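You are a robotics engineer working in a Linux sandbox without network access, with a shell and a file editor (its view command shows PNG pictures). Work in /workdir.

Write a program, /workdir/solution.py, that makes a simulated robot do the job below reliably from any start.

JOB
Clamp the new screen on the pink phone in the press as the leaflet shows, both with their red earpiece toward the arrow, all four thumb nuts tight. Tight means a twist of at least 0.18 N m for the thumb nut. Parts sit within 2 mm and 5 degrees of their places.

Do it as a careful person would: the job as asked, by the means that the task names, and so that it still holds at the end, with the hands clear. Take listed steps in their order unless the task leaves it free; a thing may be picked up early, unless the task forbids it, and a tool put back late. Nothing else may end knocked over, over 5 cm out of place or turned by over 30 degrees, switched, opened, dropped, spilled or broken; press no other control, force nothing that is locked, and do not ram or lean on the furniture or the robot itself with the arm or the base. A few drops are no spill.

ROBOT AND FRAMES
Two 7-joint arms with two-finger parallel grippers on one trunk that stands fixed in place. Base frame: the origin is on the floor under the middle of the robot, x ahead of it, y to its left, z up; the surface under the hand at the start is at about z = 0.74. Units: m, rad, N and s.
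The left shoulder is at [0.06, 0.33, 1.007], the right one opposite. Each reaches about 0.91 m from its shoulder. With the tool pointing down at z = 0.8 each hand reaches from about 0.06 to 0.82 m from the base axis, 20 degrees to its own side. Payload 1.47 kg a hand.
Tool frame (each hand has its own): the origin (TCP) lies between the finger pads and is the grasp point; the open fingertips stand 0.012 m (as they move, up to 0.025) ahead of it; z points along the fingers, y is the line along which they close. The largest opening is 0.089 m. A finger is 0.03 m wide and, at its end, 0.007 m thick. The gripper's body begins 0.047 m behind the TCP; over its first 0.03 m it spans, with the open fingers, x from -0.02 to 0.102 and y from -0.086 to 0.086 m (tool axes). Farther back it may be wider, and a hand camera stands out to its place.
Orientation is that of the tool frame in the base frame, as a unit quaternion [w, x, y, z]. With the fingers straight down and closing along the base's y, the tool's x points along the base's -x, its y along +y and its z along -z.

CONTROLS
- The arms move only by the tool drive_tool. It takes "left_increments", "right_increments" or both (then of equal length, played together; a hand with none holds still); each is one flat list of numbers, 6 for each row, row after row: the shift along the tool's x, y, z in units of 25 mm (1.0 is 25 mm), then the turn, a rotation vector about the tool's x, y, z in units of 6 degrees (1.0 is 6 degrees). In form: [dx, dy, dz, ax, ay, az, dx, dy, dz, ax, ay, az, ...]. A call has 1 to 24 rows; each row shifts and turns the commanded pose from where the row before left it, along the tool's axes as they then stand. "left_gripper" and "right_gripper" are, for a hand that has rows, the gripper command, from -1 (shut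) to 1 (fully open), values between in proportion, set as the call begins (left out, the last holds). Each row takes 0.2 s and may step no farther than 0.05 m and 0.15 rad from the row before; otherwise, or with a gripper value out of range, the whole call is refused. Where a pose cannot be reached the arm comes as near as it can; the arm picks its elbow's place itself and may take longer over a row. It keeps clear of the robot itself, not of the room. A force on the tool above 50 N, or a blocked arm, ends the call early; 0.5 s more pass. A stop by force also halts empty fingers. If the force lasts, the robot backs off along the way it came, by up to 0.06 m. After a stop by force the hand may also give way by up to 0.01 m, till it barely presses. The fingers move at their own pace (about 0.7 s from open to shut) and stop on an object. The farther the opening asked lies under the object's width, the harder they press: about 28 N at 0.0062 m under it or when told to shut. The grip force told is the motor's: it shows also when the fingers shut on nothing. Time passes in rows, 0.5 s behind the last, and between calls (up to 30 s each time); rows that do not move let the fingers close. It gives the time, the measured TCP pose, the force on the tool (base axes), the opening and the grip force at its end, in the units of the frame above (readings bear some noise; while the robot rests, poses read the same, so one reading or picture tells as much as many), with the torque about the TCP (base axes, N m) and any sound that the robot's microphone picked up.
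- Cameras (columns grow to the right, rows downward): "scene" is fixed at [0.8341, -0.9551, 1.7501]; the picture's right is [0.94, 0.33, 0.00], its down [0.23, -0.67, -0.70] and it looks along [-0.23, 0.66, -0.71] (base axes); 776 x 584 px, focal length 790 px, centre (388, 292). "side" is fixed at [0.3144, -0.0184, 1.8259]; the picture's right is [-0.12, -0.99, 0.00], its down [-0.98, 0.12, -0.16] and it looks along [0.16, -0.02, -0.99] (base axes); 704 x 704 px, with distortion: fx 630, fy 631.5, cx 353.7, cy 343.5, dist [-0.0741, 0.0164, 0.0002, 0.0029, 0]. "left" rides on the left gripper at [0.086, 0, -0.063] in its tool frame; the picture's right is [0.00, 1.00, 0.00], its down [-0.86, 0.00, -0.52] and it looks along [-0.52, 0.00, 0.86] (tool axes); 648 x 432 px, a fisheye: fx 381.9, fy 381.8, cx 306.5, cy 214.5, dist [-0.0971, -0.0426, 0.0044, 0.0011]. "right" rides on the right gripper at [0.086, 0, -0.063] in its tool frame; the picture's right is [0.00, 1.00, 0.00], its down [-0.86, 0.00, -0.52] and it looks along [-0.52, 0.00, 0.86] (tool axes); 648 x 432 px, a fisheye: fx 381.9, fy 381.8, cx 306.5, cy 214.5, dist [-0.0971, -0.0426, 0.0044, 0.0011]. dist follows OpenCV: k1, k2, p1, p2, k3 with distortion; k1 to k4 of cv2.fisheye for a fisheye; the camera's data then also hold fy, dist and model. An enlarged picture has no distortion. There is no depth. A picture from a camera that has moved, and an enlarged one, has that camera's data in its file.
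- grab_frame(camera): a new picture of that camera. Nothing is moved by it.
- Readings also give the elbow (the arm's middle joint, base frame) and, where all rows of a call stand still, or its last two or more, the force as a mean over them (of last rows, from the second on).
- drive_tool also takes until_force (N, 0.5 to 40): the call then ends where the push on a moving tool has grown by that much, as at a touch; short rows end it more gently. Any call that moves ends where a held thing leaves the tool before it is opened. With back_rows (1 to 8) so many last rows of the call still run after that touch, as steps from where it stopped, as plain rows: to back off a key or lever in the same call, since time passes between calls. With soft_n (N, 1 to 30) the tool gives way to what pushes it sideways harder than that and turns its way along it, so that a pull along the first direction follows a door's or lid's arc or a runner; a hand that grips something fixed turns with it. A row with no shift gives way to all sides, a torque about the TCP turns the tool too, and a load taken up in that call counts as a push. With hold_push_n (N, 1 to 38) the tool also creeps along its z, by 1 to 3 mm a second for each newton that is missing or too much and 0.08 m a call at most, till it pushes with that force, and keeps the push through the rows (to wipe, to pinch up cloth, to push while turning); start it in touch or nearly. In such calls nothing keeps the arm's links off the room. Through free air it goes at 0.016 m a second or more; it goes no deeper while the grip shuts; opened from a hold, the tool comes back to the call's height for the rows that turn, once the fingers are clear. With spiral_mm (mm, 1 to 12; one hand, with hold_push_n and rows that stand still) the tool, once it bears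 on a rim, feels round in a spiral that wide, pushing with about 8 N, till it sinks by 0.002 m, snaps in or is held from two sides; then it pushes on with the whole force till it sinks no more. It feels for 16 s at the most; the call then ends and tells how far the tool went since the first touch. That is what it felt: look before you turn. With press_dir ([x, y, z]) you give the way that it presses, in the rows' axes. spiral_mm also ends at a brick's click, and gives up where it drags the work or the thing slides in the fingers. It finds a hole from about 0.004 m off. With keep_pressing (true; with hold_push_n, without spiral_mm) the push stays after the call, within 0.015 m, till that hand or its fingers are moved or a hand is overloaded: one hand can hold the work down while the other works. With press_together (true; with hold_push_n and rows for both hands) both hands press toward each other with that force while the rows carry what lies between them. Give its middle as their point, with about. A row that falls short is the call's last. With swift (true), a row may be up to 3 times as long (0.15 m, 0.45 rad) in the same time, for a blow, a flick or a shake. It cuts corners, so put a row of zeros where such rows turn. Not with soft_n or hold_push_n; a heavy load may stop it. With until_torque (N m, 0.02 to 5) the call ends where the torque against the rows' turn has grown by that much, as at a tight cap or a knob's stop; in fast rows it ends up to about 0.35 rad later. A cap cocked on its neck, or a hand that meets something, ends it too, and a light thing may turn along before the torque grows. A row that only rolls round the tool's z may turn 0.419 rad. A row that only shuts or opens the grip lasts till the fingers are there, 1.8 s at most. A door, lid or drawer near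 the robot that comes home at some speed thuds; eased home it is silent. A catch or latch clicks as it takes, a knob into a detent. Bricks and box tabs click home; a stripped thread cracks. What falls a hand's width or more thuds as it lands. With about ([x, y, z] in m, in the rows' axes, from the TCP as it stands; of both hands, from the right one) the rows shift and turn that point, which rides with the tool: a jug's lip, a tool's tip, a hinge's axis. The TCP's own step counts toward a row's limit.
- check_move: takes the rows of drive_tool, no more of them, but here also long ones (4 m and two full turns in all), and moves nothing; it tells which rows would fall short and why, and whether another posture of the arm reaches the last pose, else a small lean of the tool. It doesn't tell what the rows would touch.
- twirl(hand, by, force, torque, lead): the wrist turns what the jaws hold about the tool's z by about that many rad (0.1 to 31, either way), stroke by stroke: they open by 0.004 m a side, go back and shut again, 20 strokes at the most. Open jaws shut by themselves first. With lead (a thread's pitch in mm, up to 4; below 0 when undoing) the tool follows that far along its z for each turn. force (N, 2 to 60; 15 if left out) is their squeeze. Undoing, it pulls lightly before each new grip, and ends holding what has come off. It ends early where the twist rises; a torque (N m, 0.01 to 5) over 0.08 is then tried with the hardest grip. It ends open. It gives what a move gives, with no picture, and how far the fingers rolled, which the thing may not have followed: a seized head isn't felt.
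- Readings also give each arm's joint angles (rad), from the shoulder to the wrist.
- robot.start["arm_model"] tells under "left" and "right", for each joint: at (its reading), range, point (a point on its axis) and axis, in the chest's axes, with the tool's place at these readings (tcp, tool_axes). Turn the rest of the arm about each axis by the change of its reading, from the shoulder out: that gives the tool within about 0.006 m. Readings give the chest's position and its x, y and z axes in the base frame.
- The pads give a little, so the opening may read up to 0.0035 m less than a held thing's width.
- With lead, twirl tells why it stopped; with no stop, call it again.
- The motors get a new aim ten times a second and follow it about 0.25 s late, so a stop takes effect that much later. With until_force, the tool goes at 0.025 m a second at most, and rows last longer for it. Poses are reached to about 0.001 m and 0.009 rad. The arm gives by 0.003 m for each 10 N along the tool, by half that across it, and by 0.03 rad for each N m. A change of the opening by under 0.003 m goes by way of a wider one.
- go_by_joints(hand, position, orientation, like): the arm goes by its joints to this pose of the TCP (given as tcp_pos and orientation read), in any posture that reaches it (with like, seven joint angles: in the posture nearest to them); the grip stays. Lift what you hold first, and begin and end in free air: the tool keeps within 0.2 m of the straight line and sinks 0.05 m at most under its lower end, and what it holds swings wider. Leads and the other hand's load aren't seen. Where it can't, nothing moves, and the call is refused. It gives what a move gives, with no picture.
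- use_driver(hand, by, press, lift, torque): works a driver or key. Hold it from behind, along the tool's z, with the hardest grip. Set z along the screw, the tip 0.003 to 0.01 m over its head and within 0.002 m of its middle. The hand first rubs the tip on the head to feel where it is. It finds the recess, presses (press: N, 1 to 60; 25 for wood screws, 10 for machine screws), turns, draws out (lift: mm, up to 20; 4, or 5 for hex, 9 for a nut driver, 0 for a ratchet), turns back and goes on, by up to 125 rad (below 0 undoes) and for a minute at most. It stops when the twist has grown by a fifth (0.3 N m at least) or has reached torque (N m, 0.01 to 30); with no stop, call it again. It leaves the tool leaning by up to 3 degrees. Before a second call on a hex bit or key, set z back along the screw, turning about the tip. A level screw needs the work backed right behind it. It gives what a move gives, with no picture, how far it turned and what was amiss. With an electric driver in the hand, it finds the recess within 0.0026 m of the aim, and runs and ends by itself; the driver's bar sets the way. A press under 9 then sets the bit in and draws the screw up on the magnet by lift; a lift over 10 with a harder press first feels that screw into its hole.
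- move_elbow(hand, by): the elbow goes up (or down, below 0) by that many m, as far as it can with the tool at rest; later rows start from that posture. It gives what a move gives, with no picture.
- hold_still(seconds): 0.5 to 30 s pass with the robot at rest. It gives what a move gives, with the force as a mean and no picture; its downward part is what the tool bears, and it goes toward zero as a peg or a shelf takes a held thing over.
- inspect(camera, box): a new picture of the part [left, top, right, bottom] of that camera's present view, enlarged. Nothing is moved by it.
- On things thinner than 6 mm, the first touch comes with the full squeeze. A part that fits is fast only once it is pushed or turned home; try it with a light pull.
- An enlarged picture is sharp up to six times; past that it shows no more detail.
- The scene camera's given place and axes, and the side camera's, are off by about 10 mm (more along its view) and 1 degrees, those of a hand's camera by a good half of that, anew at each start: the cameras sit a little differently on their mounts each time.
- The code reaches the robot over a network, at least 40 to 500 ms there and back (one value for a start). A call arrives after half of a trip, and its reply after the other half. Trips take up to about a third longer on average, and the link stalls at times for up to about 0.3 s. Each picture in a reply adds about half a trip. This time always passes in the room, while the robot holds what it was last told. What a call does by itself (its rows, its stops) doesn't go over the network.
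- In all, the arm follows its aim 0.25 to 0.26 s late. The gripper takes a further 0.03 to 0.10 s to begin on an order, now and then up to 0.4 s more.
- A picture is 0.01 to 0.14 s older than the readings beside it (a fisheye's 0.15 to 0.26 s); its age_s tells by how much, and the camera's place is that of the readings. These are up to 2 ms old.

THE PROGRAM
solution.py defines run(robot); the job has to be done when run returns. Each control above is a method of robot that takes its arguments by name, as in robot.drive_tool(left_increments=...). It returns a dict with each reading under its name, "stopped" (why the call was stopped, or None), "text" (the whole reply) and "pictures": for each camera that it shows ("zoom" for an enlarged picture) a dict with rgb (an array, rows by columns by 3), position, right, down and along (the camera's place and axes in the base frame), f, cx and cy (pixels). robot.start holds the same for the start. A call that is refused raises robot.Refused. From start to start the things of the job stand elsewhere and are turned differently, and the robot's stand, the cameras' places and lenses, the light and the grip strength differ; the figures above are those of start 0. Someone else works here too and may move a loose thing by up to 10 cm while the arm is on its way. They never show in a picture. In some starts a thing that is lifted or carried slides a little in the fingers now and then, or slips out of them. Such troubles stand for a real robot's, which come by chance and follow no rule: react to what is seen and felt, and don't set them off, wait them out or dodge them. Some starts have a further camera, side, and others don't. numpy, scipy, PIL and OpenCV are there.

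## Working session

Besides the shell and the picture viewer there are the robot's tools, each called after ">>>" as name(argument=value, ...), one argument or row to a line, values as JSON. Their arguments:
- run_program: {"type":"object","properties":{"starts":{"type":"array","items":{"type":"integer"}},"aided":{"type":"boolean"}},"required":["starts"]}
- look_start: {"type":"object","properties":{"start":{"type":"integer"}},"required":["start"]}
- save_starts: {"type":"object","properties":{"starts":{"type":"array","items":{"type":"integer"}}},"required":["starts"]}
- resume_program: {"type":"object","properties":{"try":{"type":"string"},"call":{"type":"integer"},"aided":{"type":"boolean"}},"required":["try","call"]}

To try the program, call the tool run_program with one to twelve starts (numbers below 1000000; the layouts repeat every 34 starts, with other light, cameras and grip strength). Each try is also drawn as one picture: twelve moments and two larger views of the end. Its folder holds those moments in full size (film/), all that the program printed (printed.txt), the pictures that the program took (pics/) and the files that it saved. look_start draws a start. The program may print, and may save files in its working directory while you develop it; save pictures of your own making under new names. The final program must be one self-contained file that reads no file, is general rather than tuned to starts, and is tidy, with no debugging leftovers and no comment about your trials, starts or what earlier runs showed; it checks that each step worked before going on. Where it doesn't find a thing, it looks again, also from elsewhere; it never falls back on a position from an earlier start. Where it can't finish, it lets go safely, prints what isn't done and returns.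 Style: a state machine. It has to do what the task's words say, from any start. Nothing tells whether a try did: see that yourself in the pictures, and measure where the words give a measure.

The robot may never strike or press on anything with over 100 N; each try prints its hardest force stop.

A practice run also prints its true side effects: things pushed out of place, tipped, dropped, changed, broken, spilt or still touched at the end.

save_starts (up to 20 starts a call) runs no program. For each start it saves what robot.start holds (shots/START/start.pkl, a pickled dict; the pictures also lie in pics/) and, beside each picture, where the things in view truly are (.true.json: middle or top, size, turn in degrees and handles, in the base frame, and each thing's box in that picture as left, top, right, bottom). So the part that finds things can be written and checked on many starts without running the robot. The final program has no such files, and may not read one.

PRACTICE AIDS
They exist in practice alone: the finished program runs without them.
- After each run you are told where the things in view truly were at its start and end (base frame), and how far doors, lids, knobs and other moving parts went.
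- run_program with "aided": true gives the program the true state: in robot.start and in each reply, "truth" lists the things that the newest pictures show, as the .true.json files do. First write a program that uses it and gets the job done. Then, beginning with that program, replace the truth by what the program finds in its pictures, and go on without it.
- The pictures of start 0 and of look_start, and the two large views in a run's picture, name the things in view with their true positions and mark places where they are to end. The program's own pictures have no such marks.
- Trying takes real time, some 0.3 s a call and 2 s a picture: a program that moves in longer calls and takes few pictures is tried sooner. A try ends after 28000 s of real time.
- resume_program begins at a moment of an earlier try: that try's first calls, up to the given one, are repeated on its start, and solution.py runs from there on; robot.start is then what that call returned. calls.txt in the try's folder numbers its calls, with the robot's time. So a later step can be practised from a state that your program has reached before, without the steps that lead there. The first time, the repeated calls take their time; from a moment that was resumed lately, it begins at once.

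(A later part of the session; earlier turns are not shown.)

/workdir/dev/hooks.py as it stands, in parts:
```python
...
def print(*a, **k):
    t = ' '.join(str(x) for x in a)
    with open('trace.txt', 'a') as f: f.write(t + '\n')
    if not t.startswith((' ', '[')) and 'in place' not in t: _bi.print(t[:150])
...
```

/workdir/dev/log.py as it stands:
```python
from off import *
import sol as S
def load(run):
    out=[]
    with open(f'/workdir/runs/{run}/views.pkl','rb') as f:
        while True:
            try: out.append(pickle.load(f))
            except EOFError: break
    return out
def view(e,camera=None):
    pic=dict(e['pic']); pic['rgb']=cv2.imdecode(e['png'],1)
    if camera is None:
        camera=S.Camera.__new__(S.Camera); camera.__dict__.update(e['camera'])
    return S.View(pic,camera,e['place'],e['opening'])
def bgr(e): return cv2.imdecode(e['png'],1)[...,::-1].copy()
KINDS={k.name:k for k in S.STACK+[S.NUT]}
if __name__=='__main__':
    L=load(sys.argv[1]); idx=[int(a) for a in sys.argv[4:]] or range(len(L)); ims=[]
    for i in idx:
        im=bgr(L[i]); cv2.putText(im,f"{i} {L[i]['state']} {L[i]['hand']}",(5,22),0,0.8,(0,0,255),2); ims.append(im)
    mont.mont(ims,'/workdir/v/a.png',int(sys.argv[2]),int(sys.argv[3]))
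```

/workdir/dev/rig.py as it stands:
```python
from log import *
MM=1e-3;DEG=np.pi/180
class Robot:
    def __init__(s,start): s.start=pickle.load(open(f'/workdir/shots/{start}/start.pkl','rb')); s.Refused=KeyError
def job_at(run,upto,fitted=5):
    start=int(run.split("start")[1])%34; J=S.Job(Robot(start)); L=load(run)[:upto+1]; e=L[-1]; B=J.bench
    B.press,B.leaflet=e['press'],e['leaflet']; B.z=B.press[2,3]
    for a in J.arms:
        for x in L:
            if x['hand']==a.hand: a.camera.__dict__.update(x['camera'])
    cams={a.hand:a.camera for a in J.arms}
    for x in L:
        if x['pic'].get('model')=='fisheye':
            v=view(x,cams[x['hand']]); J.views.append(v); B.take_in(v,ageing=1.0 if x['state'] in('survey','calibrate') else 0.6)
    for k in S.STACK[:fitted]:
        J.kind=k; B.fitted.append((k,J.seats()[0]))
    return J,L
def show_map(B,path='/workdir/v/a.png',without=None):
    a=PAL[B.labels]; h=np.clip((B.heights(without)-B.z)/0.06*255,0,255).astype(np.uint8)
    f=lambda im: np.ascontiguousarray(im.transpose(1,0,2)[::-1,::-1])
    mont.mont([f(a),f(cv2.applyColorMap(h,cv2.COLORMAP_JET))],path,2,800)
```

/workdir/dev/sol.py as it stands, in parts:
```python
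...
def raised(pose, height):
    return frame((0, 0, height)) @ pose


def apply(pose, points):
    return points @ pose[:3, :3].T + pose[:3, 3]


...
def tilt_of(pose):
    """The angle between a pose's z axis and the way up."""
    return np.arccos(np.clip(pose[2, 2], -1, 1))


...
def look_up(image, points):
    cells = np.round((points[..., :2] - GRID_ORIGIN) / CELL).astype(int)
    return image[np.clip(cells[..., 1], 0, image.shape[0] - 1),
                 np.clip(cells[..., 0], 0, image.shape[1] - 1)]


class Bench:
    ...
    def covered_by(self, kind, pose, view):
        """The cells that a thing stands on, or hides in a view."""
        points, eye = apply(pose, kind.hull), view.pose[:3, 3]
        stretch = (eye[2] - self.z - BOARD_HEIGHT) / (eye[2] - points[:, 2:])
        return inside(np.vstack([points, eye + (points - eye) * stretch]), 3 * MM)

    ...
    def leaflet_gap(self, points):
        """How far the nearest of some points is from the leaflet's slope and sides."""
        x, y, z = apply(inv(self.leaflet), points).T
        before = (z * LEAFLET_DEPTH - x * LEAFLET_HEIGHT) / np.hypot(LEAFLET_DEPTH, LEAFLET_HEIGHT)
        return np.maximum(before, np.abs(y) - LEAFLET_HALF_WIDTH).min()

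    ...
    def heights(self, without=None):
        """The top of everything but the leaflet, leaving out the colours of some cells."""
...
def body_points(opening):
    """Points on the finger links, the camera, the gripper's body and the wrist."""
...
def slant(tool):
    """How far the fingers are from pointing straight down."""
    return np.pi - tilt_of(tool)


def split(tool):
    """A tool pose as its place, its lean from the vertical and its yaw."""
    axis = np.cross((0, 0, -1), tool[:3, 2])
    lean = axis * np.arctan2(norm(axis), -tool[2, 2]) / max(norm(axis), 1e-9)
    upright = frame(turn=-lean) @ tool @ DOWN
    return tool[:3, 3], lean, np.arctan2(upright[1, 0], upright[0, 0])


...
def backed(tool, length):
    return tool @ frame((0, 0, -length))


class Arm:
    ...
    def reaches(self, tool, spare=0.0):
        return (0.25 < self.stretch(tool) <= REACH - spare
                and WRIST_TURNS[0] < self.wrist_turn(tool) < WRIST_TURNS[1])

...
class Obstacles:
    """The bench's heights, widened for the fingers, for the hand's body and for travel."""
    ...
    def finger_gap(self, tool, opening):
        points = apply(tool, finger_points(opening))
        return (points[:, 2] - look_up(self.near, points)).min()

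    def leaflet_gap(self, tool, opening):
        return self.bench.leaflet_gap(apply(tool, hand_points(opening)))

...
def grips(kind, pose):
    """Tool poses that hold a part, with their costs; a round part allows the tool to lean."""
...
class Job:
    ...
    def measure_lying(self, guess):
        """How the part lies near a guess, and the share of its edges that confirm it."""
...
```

View /workdir/v/b.png

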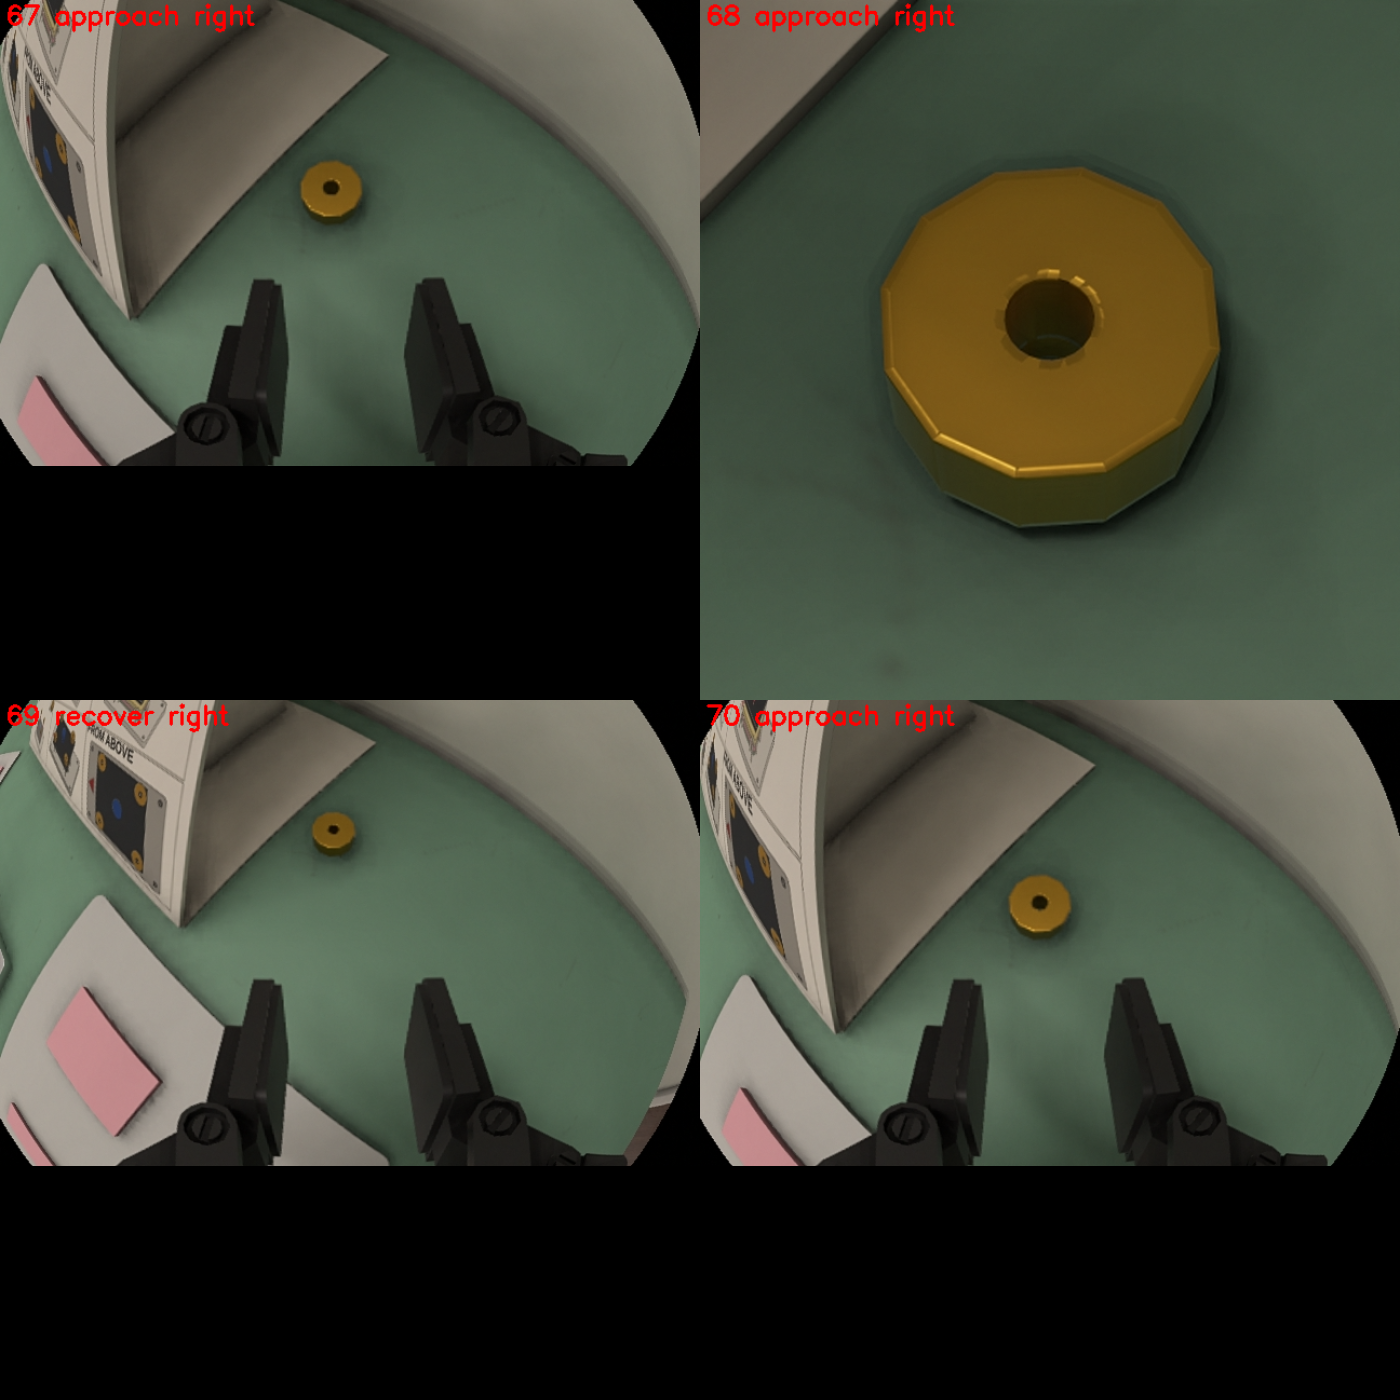

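View /workdir/v/a.png

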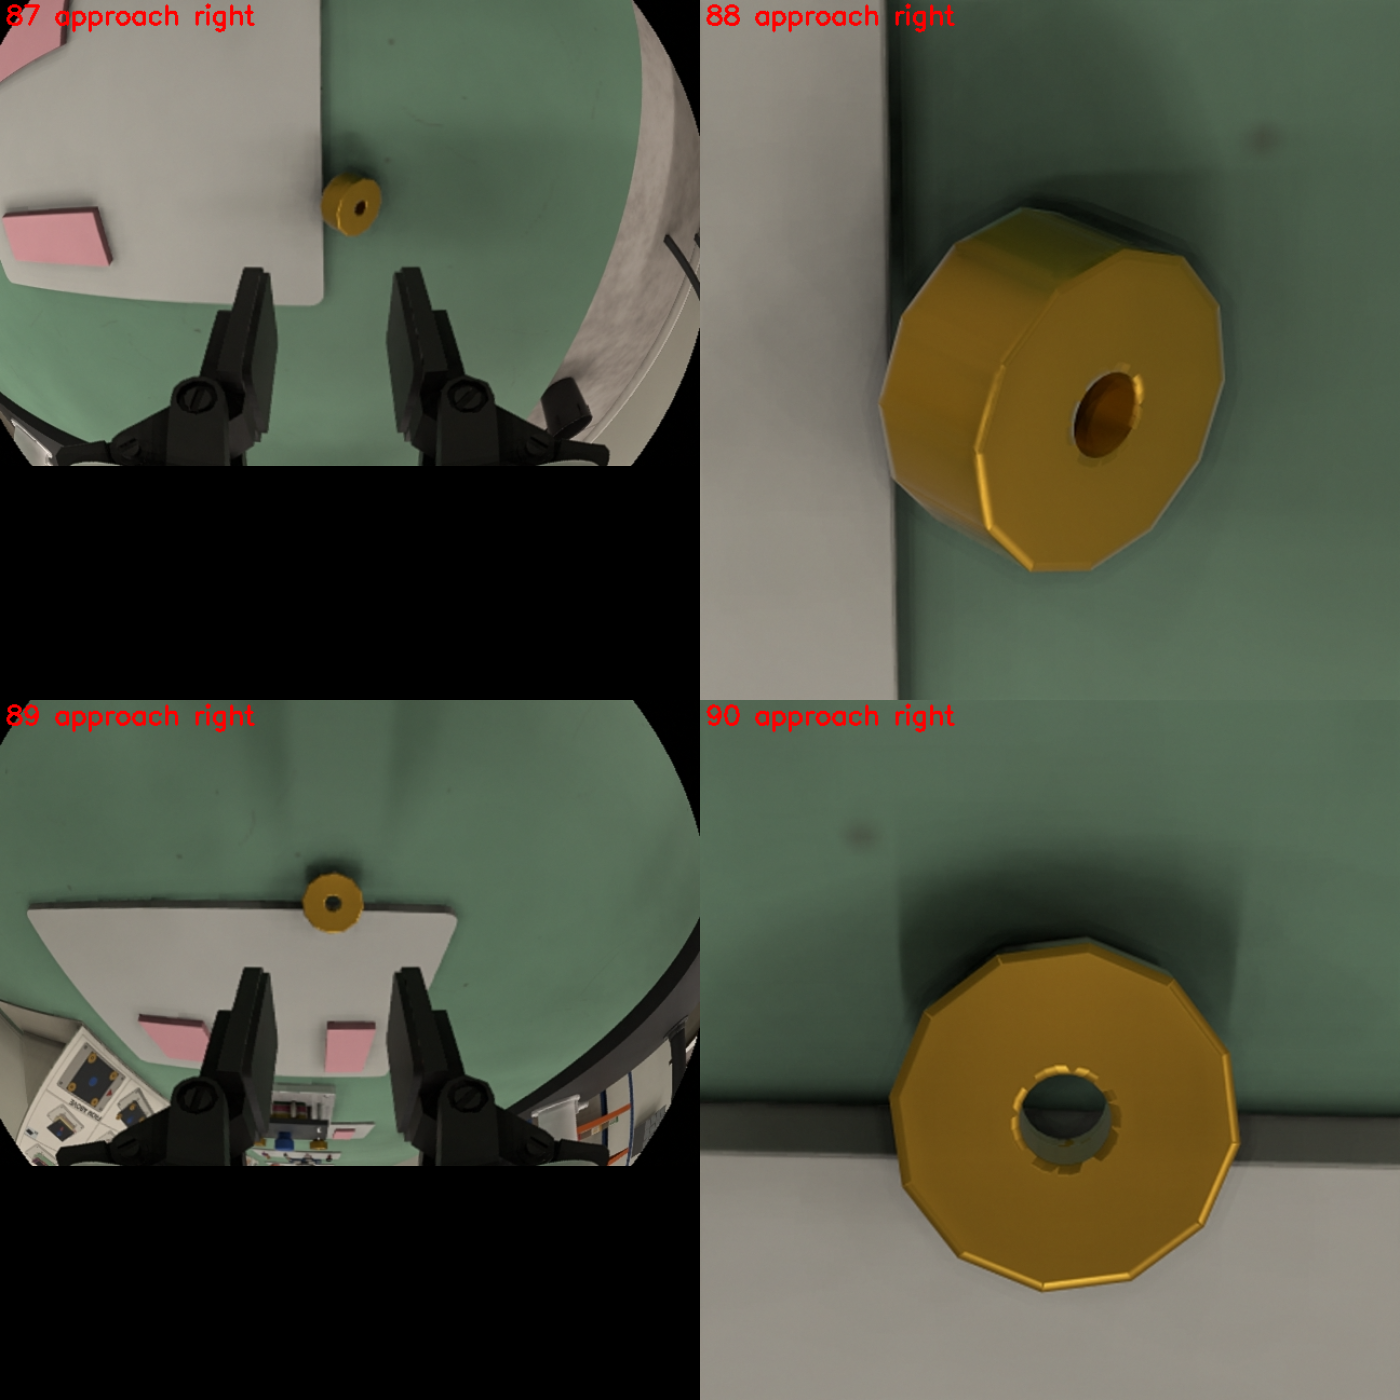

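```bash
cd /workdir/dev; cat > t_why.py <<'E'
from rig import *
from collections import Counter
run,upto=sys.argv[1],int(sys.argv[2])
J,L=job_at(run,upto); B=J.bench; kind=J.kind=S.NUT
v=view(L[upto],[a.camera for a in J.arms if a.hand==L[upto]['hand']][0])
guess=L[upto]['pose']; J.arm.look_closely=lambda *a: v
pose,share=J.measure_lying(guess); print(pose[:3,3]*1000,np.degrees(S.tilt_of(pose)),share,'leaflet',B.leaflet[:3,3]*1000,yaw(B.leaflet))
without=B.covered_by(kind,pose,J.views[-1]); ob=S.Obstacles(B,without)
wide=kind.width+2*S.FINGER_ROOM; C=Counter(); rows=[]
for cost,tool in S.grips(kind,pose):
    if not any(a.reaches(tool) and a.reaches(S.backed(tool,S.HOVER/3)) for a in J.arms): C['reach']+=1; continue
    lift=max(0,0.5*MM-min(ob.finger_gap(tool,o) for o in (wide,kind.width))); t=S.raised(tool,lift)
    way=[S.backed(t,b) for b in np.linspace(0,S.HOVER,6)]
    lg=min(ob.leaflet_gap(s,wide) for s in way); fg=min(ob.finger_gap(s,wide) for s in way)
    bg=min((lambda p:(p[:,2]-S.look_up(ob.wide,p)).min())(S.apply(s,S.body_points(wide))) for s in way)
    lim=kind.overlap*(1+abs(pose[2,2]))/2
    rows.append((min(lim-lift,lg-3*MM,fg,bg-4*MM),f'yaw {np.degrees(S.split(tool)[2]):.0f} slant {np.degrees(S.slant(tool)):.0f} lift {lift*1000:.1f}/{lim*1000:.1f} leaflet {lg*1000:.0f} finger {fg*1000:.1f} body {bg*1000:.0f} cost {cost:.1f}'))
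print(C,len(rows))
for r in sorted(rows,reverse=True)[:14]: print(f'{r[0]*1000:.1f}',r[1])
c=np.round((pose[:2,3]-S.GRID_ORIGIN)/S.CELL).astype(int); w=70
sl=np.s_[max(0,c[1]-w):c[1]+w,max(0,c[0]-w):c[0]+w]
a=PAL[B.labels][sl]; h=np.clip((B.heights(without)-B.z)/0.06*255,0,255).astype(np.uint8)[sl]
f=lambda im: cv2.resize(np.ascontiguousarray(im.transpose(1,0,2)[::-1,::-1]),None,fx=5,fy=5,interpolation=0)
cv2.imwrite(f'/workdir/v/{sys.argv[3]}.png',np.hstack([f(a),f(cv2.applyColorMap(h,cv2.COLORMAP_JET))]))
E
python3 t_why.py 018_start38 68 a; python3 t_why.py 018_start45 90 b
```

```text
[ 875.5  -148.01  740.07] 0.0 0.9683373978267307 leaflet [768.    92.   740.03] 0.0
Counter({'reach': 1791}) 117
-0.3 yaw -140 slant 50 lift 6.3/6.0 leaflet 3 finger 0.8 body 27 cost 4.2
-0.3 yaw -130 slant 50 lift 6.3/6.0 leaflet 3 finger 0.8 body 27 cost 4.2
-1.0 yaw -140 slant 60 lift 7.0/6.0 leaflet 4 finger 0.7 body 21 cost 5.0
-1.0 yaw -130 slant 60 lift 7.0/6.0 leaflet 5 finger 0.7 body 21 cost 5.0
-1.3 yaw -130 slant 60 lift 0.0/6.0 leaflet 2 finger 1.6 body 22 cost 6.8
-2.2 yaw -140 slant 60 lift 0.0/6.0 leaflet 1 finger 1.6 body 22 cost 6.8
-4.0 yaw -130 slant 50 lift 0.0/6.0 leaflet -1 finger 1.4 body 27 cost 6.0
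-4.0 yaw -140 slant 50 lift 0.0/6.0 leaflet -1 finger 1.4 body 27 cost 6.0
-5.5 yaw 50 slant 40 lift 5.2/6.0 leaflet 3 finger 0.9 body -1 cost 3.3
-5.5 yaw 50 slant 40 lift 11.0/6.0 leaflet 8 finger 0.9 body -1 cost 5.1
-6.4 yaw -150 slant 60 lift 7.0/6.0 leaflet -3 finger 0.7 body 19 cost 5.0
-7.2 yaw -150 slant 50 lift 13.2/6.0 leaflet -4 finger 0.8 body 27 cost 6.0
-7.2 yaw -140 slant 50 lift 13.2/6.0 leaflet 6 finger 0.8 body 27 cost 6.0
-7.2 yaw -130 slant 50 lift 13.2/6.0 leaflet 8 finger 0.8 body 27 cost 6.0
[ 582.44 -306.58  744.99] 41.482348466228345 0.940031615852577 leaflet [816.    80.   739.79] 0.0
Counter({'reach': 385}) 1403
-1.4 yaw 57 slant 36 lift 6.6/5.2 leaflet 114 finger 0.5 body 24 cost 5.6
-1.4 yaw 129 slant 36 lift 6.6/5.2 leaflet 185 finger 0.5 body 24 cost 5.6
-1.4 yaw -51 slant 36 lift 6.6/5.2 leaflet 185 finger 0.5 body 24 cost 5.6
-1.4 yaw -123 slant 36 lift 6.6/5.2 leaflet 130 finger 0.5 body 24 cost 5.6
-1.5 yaw 54 slant 32 lift 6.7/5.2 leaflet 155 finger 1.3 body 26 cost 4.9
-1.5 yaw 132 slant 32 lift 6.7/5.2 leaflet 182 finger 1.3 body 26 cost 4.9
-1.5 yaw -48 slant 32 lift 6.7/5.2 leaflet 182 finger 1.3 body 26 cost 4.9
-1.5 yaw -126 slant 32 lift 6.7/5.2 leaflet 137 finger 1.3 body 26 cost 4.9
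-1.7 yaw 43 slant 35 lift 7.0/5.2 leaflet 187 finger 0.5 body 23 cost 4.5
-1.7 yaw 144 slant 35 lift 7.0/5.2 leaflet 181 finger 0.5 body 23 cost 4.5
-1.7 yaw -137 slant 35 lift 7.0/5.2 leaflet 154 finger 0.5 body 23 cost 4.5
-1.8 yaw 126 slant 42 lift 7.1/5.2 leaflet 188 finger 0.5 body 21 cost 6.3
-1.8 yaw -54 slant 42 lift 7.1/5.2 leaflet 188 finger 0.5 body 16 cost 6.3
-2.1 yaw 123 slant 49 lift 7.3/5.2 leaflet 190 finger 0.5 body 18 cost 7.0
```

View /workdir/v/a.png

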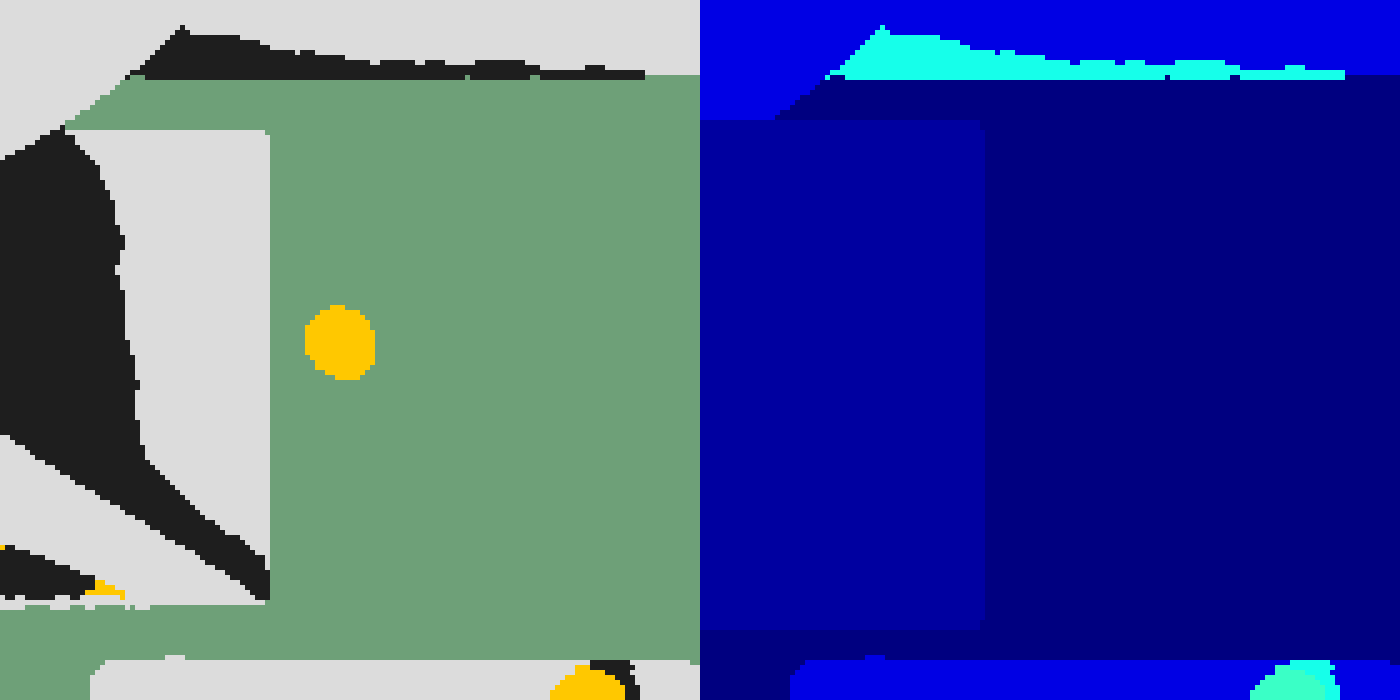

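View /workdir/v/b.png

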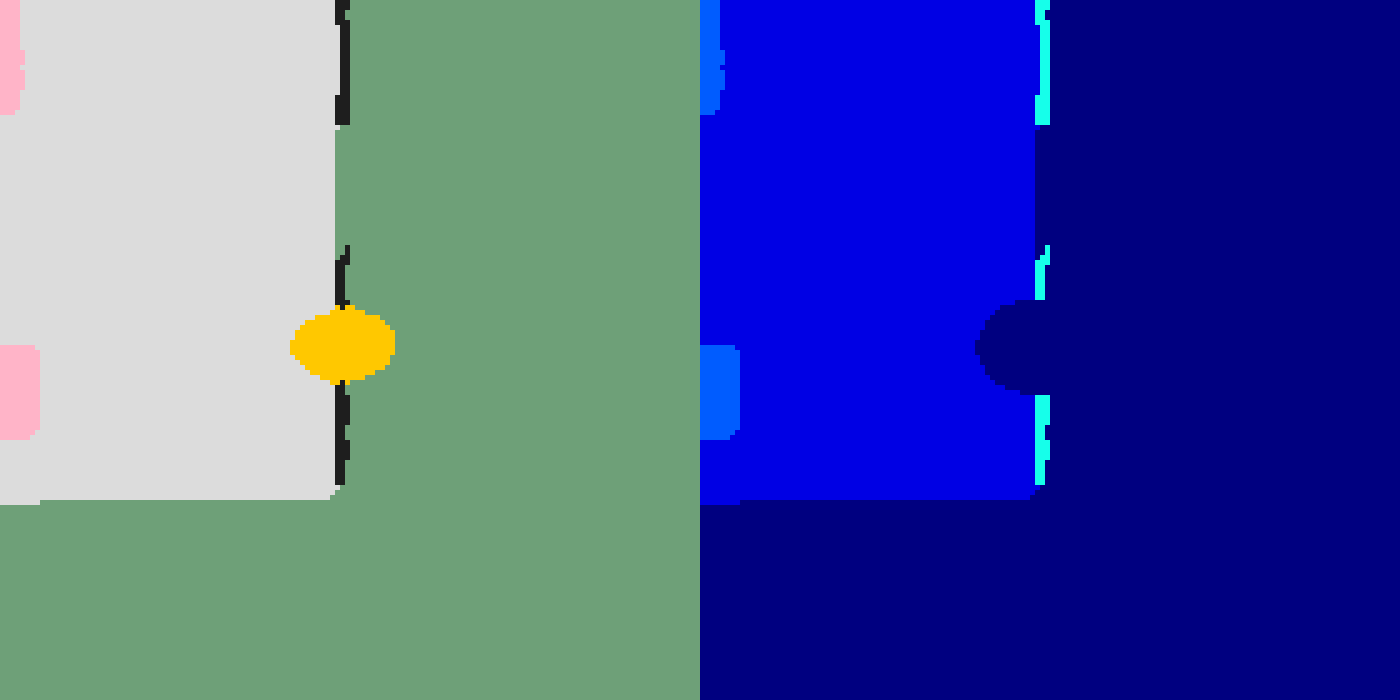

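```bash
cd /workdir; grep -n -B7 "left the fingers" runs/018_start7/trace.txt | grep -v settle | cut -c1-200; for s in 0 2 7 9 10 13 14 15 38 45 46 50; do echo "== $s: $(grep -E '^[A-Z_]+: ' runs/018_start$s/trace.txt | sort | uniq -c | sort -rn | head -5 | tr '\n' ';' | tr -s ' ')"; done
```

```text
98-   found [ 621.65 -220.35  744.28] y9.2 t0.4
99-[c198 453s/340s] APPROACH pressure plate left
100-   measure #51 [ 624.   -216.15  746.28] y9.5 t0.2 share 0.81 1s err [-0.05 -0.13  0.28] truth y-170.0 t0 
101-   grasp right [ 630.28 -217.27  790.19] y-10.5 t160.2 lean -20 hold [ 0.   -0.   19.05] lean -20 stretch 0.589
102-[c204 477s/356s] GRASP pressure plate right
105:GRASP: the pressure plate has left the fingers
--
109-[c223 506s/386s] APPROACH pressure plate right
110-   measure #55 [ 631.19 -219.05  746.76] y10.0 t0.4 share 0.76 2s err [ 0.07 -0.07  0.76] truth y-170.0 t0 
111-   grasp right [ 624.47 -217.98  790.62] y-10.0 t159.6 lean 20 hold [ 0.   -0.   19.05] lean 20 stretch 0.424
112-[c228 531s/396s] GRASP pressure plate right
115-      call 237 drive_tool {'until_force': 15} ['stopped in row 9 (right hand): the held thing left the tool; the commanded pose is now the measured one'] [0.6123, -0.2161, 0.8298] F [-0.6, 0.7, 0.
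116:GRASP: the pressure plate has left the fingers
--
149-   tool [ 736.2 -145.8  812.3] y-40.2 t168.1 w 0.0251 j [0.752, 1.044, -0.749, 1.176, 0.538, 1.012, 0.775]
150-[c295 676s/514s] CARRY thumb nut right
151-   measure #70 [ 738.16 -147.5   780.95] y-0.7 t0.9 share 0.82 3s err [-0.74  0.44 -0.55] truth y-53.0 t0 hold [-1.82  0.12 21.64] lean 13
152-[c297 682s/516s] SEAT thumb nut right
153-      call 298 drive_tool {} ['stopped in row 11 (right hand): the held thing left the tool; the commanded pose is now the measured one'] [0.6831, -0.0183, 0.8373] F [-0.6, 1.0, 0.4] T [-0.1, -0.0
154:SEAT: the thumb nut has left the fingers
--
198-   tool [ 763.4 -265.2  810. ] y10.1 t160.0 w 0.0259 j [0.475, 0.846, -0.503, 1.482, 0.663, 0.613, -0.485]
199-[c368 968s/765s] CARRY thumb nut right
200-   measure #84 [ 769.31 -264.36  779.96] y-9.6 t1.6 share 0.81 6s err [-1.51 -0.46 -1.54] truth y7.0 t0 hold [-1.41  0.11 21.45] lean 21
201-[c370 977s/766s] SEAT thumb nut right
202-      call 371 drive_tool {} ['stopped in row 10 (right hand): the held thing left the tool; the commanded pose is now the measured one'] [0.7318, -0.0388, 0.8354] F [-1.2, 1.3, -0.1] T [-0.14, -0
203:SEAT: the thumb nut has left the fingers
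--
266-   tool [ 679.  -346.4  808.3] y-0.3 t159.9 w 0.026 j [0.504, 0.607, -0.548, 1.915, 0.719, 0.422, -0.527]
267-[c456 1365s/1078s] CARRY thumb nut right
268-   measure #104 [ 685.16 -346.14  778.65] y2.8 t1.1 share 0.81 3s err [-0.7  -0.19 -0.85] truth y-178.0 t0 hold [-1.34  0.06 21.18] lean 21
269-[c458 1371s/1080s] SEAT thumb nut right
270-      call 459 drive_tool {} ['stopped in row 18 (right hand): the held thing left the tool; the commanded pose is now the measured one'] [0.6359, 0.0797, 0.8541] F [-0.6, 1.9, 0.5] T [-0.17, -0.1
271:SEAT: the thumb nut has left the fingers
--
281-   tool [653.8 -43.8 803.8] y-30.5 t174.1 w 0.0259 j [0.487, 0.922, 0.122, 1.169, -0.117, 0.955, 0.087]
282-[c480 1415s/1128s] CARRY thumb nut left
283-   measure #109 [654.95 -44.54 775.33] y-4.1 t1.4 share 0.86 1s err [-0.02  0.28 -0.17] truth y-119.0 t1 hold [-0.51  0.11 18.72] lean 7
284-[c482 1419s/1129s] SEAT thumb nut left
285-      call 483 drive_tool {} ['stopped in row 9 (left hand): the held thing left the tool; the commanded pose is now the measured one'] [0.6961, 0.1074, 0.8546] F [0.7, 2.0, -0.1] T [-0.17, 0.08, 
286:SEAT: the thumb nut has left the fingers
--
311-   tool [ 419.8 -122.7  807. ] y30.2 t119.7 w 0.0238 j [0.876, 0.853, 0.494, 1.599, -1.347, 1.562, 2.463]
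312-[c540 1577s/1277s] CARRY thumb nut left
313-   measure #122 [ 440.83 -110.54  780.63] y118.4 t91.7 share 0.79 2s err [ 2.32  0.74 -8.6 ] truth y120.0 t90 hold [-15.5    0.24  26.14] lean -32
314-[c542 1582s/1278s] SEAT thumb nut left
315-      call 543 drive_tool {} ['stopped in row 11 (left hand): the held thing left the tool; the commanded pose is now the measured one'] [0.5149, -0.0125, 0.8557] F [1.2, 0.8, 0.3] T [-0.11, 0.08,
316:SEAT: the thumb nut has left the fingers
--
321-   measure #125 [531.61 -94.96 757.18] y162.9 t163.6 share 0.91 6s err [-0.31  0.43 -1.01] truth y-137.0 t163 
322-   measure #127 [534.59 -94.65 759.77] y165.7 t164.5 share 0.92 6s err [2.57 0.64 1.54] truth y-137.0 t163 
323-   grasp right [540.46 -93.79 771.43] y8.3 t145.5 lean -35 hold [ 9.    0.   19.08] lean 130 stretch 0.606
324-[c559 1635s/1322s] GRASP thumb nut right
327-      call 569 drive_tool {'until_force': 15} ['stopped in row 12 (right hand): the held thing left the tool; the commanded pose is now the measured one'] [0.5651, -0.0896, 0.8156] F [0.7, -0.2, -
328:GRASP: the thumb nut has left the fingers
== 0: 
== 2:  1 SEAT: the thumb nut has left the fingers; 1 GRASP: the pressure plate has left the fingers;
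== 7:  5 SEAT: the thumb nut has left the fingers; 2 GRASP: the pressure plate has left the fingers; 1 GRASP: the thumb nut has left the fingers;
== 9:  17 RECOVER: the right arm cannot follow its way; 1 SEAT: the thumb nut has left the fingers; 1 GRASP: the pressure plate has been moved; 1 GIVE_UP: the right arm cannot follow its way; 1 APPROACH: the right arm cannot follow its way;
== 10:  4 PROVE: a nut is not yet tight;
== 13:  1 SET_ASIDE: the thumb nut has left the fingers; 1 SEAT: the thumb nut has left the fingers;
== 14:  1 SEAT: the thumb nut has left the fingers; 1 GRASP: the thumb nut has left the fingers;
== 15: 
== 38:  21 APPROACH: the thumb nut lies where no grasp fits;
== 45:  5 APPROACH: the thumb nut lies where no grasp fits; 1 GRASP: the thumb nut has been moved;
== 46:  1 SEAT: the pressure plate has left the fingers;
== 50:  3 PROVE: a nut is not yet tight;
```

```bash
cd /workdir; n=$(grep -n "call 359 twirl" runs/018_start46/trace.txt | head -1 | cut -d: -f1); sed -n "$((n-16)),$((n+42))p" runs/018_start46/trace.txt | cut -c1-210; grep -c "rose to the torque" runs/018_start*/trace.txt
```

```text
   measure #81 [650.45 -44.27 764.35] y17.1 t0.5 share 0.83 5s err [-0.5  -0.3  -1.15] truth y-93.0 t0 hold [-1.07  0.09 19.74] lean 0
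[c338 1009s/742s] SEAT thumb nut right
   measure #82 [588.17 147.28 803.57] y105.9 t0.9 share 0.87 4s err [0.06 0.34 0.07] truth y-50.0 t1 hold [-0.12  0.18 19.04] lean 0
      call 343 drive_tool {'until_force': 4} ['TOUCH'] [0.5855, 0.1462, 0.8204] F [-0.5, -0.5, -1.0] T [0.02, 0.0, 0.0] w 0.0239
   settle 2 calls [ 0.9  -0.02 -1.2 ] [ 0.92 -4.31  4.76] TOUCH
   measure #83 [587.38 146.63 792.48] y93.6 t1.5 share 0.79 8s err [1.27 0.47 0.98] truth y-95.0 t2 hold [ 2.12  0.25 18.34] lean -1
      call 346 drive_tool {'until_force': 4} ['TOUCH'] [0.5849, 0.1466, 0.819] F [-1.2, 1.5, 0.2] T [0.06, 0.01, 0.0] w 0.0239
   lower gap 0.5 [586.44 147.16 790.31] y93.6 t1.7 tool [584.9 146.6 819. ] y17.5 t179.5 j [0.925, 1.107, -0.443, 0.824, 0.415, 1.271, 0.284]
   tool [584.9 146.6 819. ] y17.5 t179.5 w 0.0239 j [0.925, 1.107, -0.443, 0.824, 0.415, 1.271, 0.284]
[c346 1049s/761s] START_NUT thumb nut right
      call 347 drive_tool {'hold_push_n': 5} [] [0.5848, 0.1465, 0.819] F [0.1, 2.8, 2.6] T [0.01, 0.05, -0.05] w 0.0239
      call 348 drive_tool {'hold_push_n': 4} [] [0.5846, 0.1473, 0.8188] F [-3.6, -1.0, 4.1] T [-0.08, 0.1, 0.03] w 0.0239
      call 349 drive_tool {'until_force': 7} ['TOUCH'] [0.5846, 0.1473, 0.8188] F [-0.7, 1.6, -0.8] T [-0.05, 0.03, -0.01] w 0.0239
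[c351 1057s/767s] RUN_DOWN thumb nut right
   settle 1 calls [-0.77 -0.05  0.98] [-3.94  0.67 -3.51] 
   settle 1 calls [0.03 0.41 0.08] [-4.28 -1.3   4.37] 
      call 359 twirl {'by': 31.0, 'torque': 0.06} ['fingers rolled: 6.528', 'strokes: 5', 'stopped: the twist at the wrist rose to the torque asked for'] [0.5856, 0.1476, 0.8183] F [-0.1, -0.4, -0.2] T [-0.01, 
   tool [585.1 147.4 878.9] y-62.9 t179.3 w 0.0341 j [-0.002, 0.389, 0.377, 1.826, -0.169, 0.948, -0.651]
[c361 1111s/818s] CHECK thumb nut left
   measure #84 [586.07 147.07 787.88] y68.2 t1.1 share 0.88 1s err [ 0.12 -0.07 -0.62] truth y-176.0 t0 
   miss [ 0.76  0.02 -1.96] y-21.9 t1.1
[c363 1114s/819s] RUN_DOWN thumb nut left
   settle 1 calls [0.03 0.41 0.14] [-0.    0.   -1.54] 
   settle 1 calls [ 0.09 -0.03  0.24] [-0.    0.   -1.54] 
      call 368 twirl {'by': 21.009999082296222, 'torque': 0.06} ['fingers rolled: 0.035', 'strokes: 2', 'stopped: the twist at the wrist rose to the torque asked for'] [0.5862, 0.1468, 0.8178] F [-0.1, -0.1, -1
   tool [585.6 147.3 877.4] y-26.6 t179.9 w 0.0345 j [0.099, 0.389, 0.267, 1.812, -0.126, 0.956, -0.045]
[c370 1135s/840s] CHECK thumb nut left
   measure #85 [585.15 147.27 787.46] y85.7 t0.7 share 0.96 1s err [-0.77  0.26 -1.04] truth y176.0 t0 
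   miss [ 0.97  0.94 -2.38] y-4.5 t0.7
[c372 1138s/841s] RUN_DOWN thumb nut left
   settle 1 calls [-0.96 -0.31  0.36] [-1.97  0.33  2.4 ] 
   settle 2 calls [ 0.62 -0.01  0.16] [-1.97  0.33  2.4 ] 
      call 378 twirl {'by': 18.36316413775654, 'torque': 0.06} ['fingers rolled: 0.035', 'strokes: 2', 'stopped: the twist at the wrist rose to the torque asked for'] [0.5857, 0.1474, 0.8174] F [0.1, 0.3, 0.8] 
   tool [585.6 147.9 877.6] y-29.2 t179.6 w 0.0343 j [0.087, 0.387, 0.276, 1.815, -0.12, 0.953, -0.096]
[c380 1162s/862s] CHECK thumb nut left
   measure #86 [585.86 147.01 788.34] y74.2 t0.8 share 0.96 2s err [-0.04 -0.01 -0.16] truth y172.0 t0 
   miss [ 0.71  0.23 -1.5 ] y-15.9 t0.8
[c382 1166s/863s] RUN_DOWN thumb nut left
   settle 1 calls [ 0.14 -0.48  0.38] [-2.31 -1.64 -1.54] 
   settle 2 calls [0.06 0.18 0.68] [6.25 0.97 4.37] 
      call 388 twirl {'by': 23.897869586995164, 'torque': 0.06} ['fingers rolled: 0.035', 'strokes: 2', 'stopped: the twist at the wrist rose to the torque asked for'] [0.586, 0.1469, 0.8184] F [0.2, 0.2, 0.3] 
   tool [586.1 147.2 878. ] y-30.9 t179.9 w 0.0346 j [0.087, 0.393, 0.279, 1.806, -0.129, 0.962, -0.115]
[c390 1189s/883s] CHECK thumb nut left
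   measure #87 [585.49 146.99 787.65] y63.4 t0.7 share 0.96 1s err [-0.42 -0.02 -0.85] truth y170.0 t0 
   miss [ 0.69  0.6  -2.19] y-26.8 t0.7
[c392 1192s/884s] RUN_DOWN thumb nut left
   settle 1 calls [-0.25 -0.98  0.47] [-3.31 -7.55  0.43] 
   settle 2 calls [ 0.28  0.53 -0.23] [-0.97  6.25  0.43] 
      call 398 twirl {'by': 19.55399602077643, 'torque': 0.06} ['fingers rolled: 0.017', 'strokes: 2', 'stopped: the twist at the wrist rose to the torque asked for'] [0.5865, 0.1467, 0.8173] F [0.2, -0.1, 0.6]
   tool [585.9 146.4 877. ] y-31.1 t179.8 w 0.0345 j [0.087, 0.393, 0.281, 1.812, -0.133, 0.955, -0.119]
[c400 1210s/905s] CHECK thumb nut left
   measure #88 [585.44 146.95 787.8 ] y76.9 t0.5 share 0.96 1s err [-0.5  -0.06 -0.7 ] truth y170.0 t0 
   miss [ 0.65  0.66 -2.03] y-13.2 t0.5
[c402 1213s/906s] RUN_DOWN thumb nut left
   settle 1 calls [-0.4  -0.5   0.22] [ 1.64 -2.31  0.43] 
   settle 3 calls [-0.38  0.13  0.42] [-0.97  6.25  0.43] 
      call 409 twirl {'by': 20.515679274127688, 'torque': 0.06} ['fingers rolled: 19.024', 'strokes: 7'] [0.586, 0.1467, 0.8149] F [-0.2, 0.0, 0.6] T [-0.01, 0.01, 0.04] w 0.0386
      call 410 twirl {'by': 1.4916792741276872, 'torque': 0.06} ['fingers rolled: 1.501', 'strokes: 2'] [0.5856, 0.1468, 0.8144] F [-0.8, -0.5, 0.4] T [-0.04, 0.01, 0.02] w 0.0367
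   tool [585.3 146.8 875.1] y-174.2 t179.3 w 0.0334 j [-0.26, 0.468, 0.688, 1.815, -0.363, 0.977, -2.459]
runs/018_start0/trace.txt:8
runs/018_start10/trace.txt:32
runs/018_start13/trace.txt:8
runs/018_start14/trace.txt:8
runs/018_start15/trace.txt:8
runs/018_start2/trace.txt:8
runs/018_start38/trace.txt:0
runs/018_start45/trace.txt:8
runs/018_start46/trace.txt:13
runs/018_start50/trace.txt:32
runs/018_start7/trace.txt:8
runs/018_start9/trace.txt:0
```

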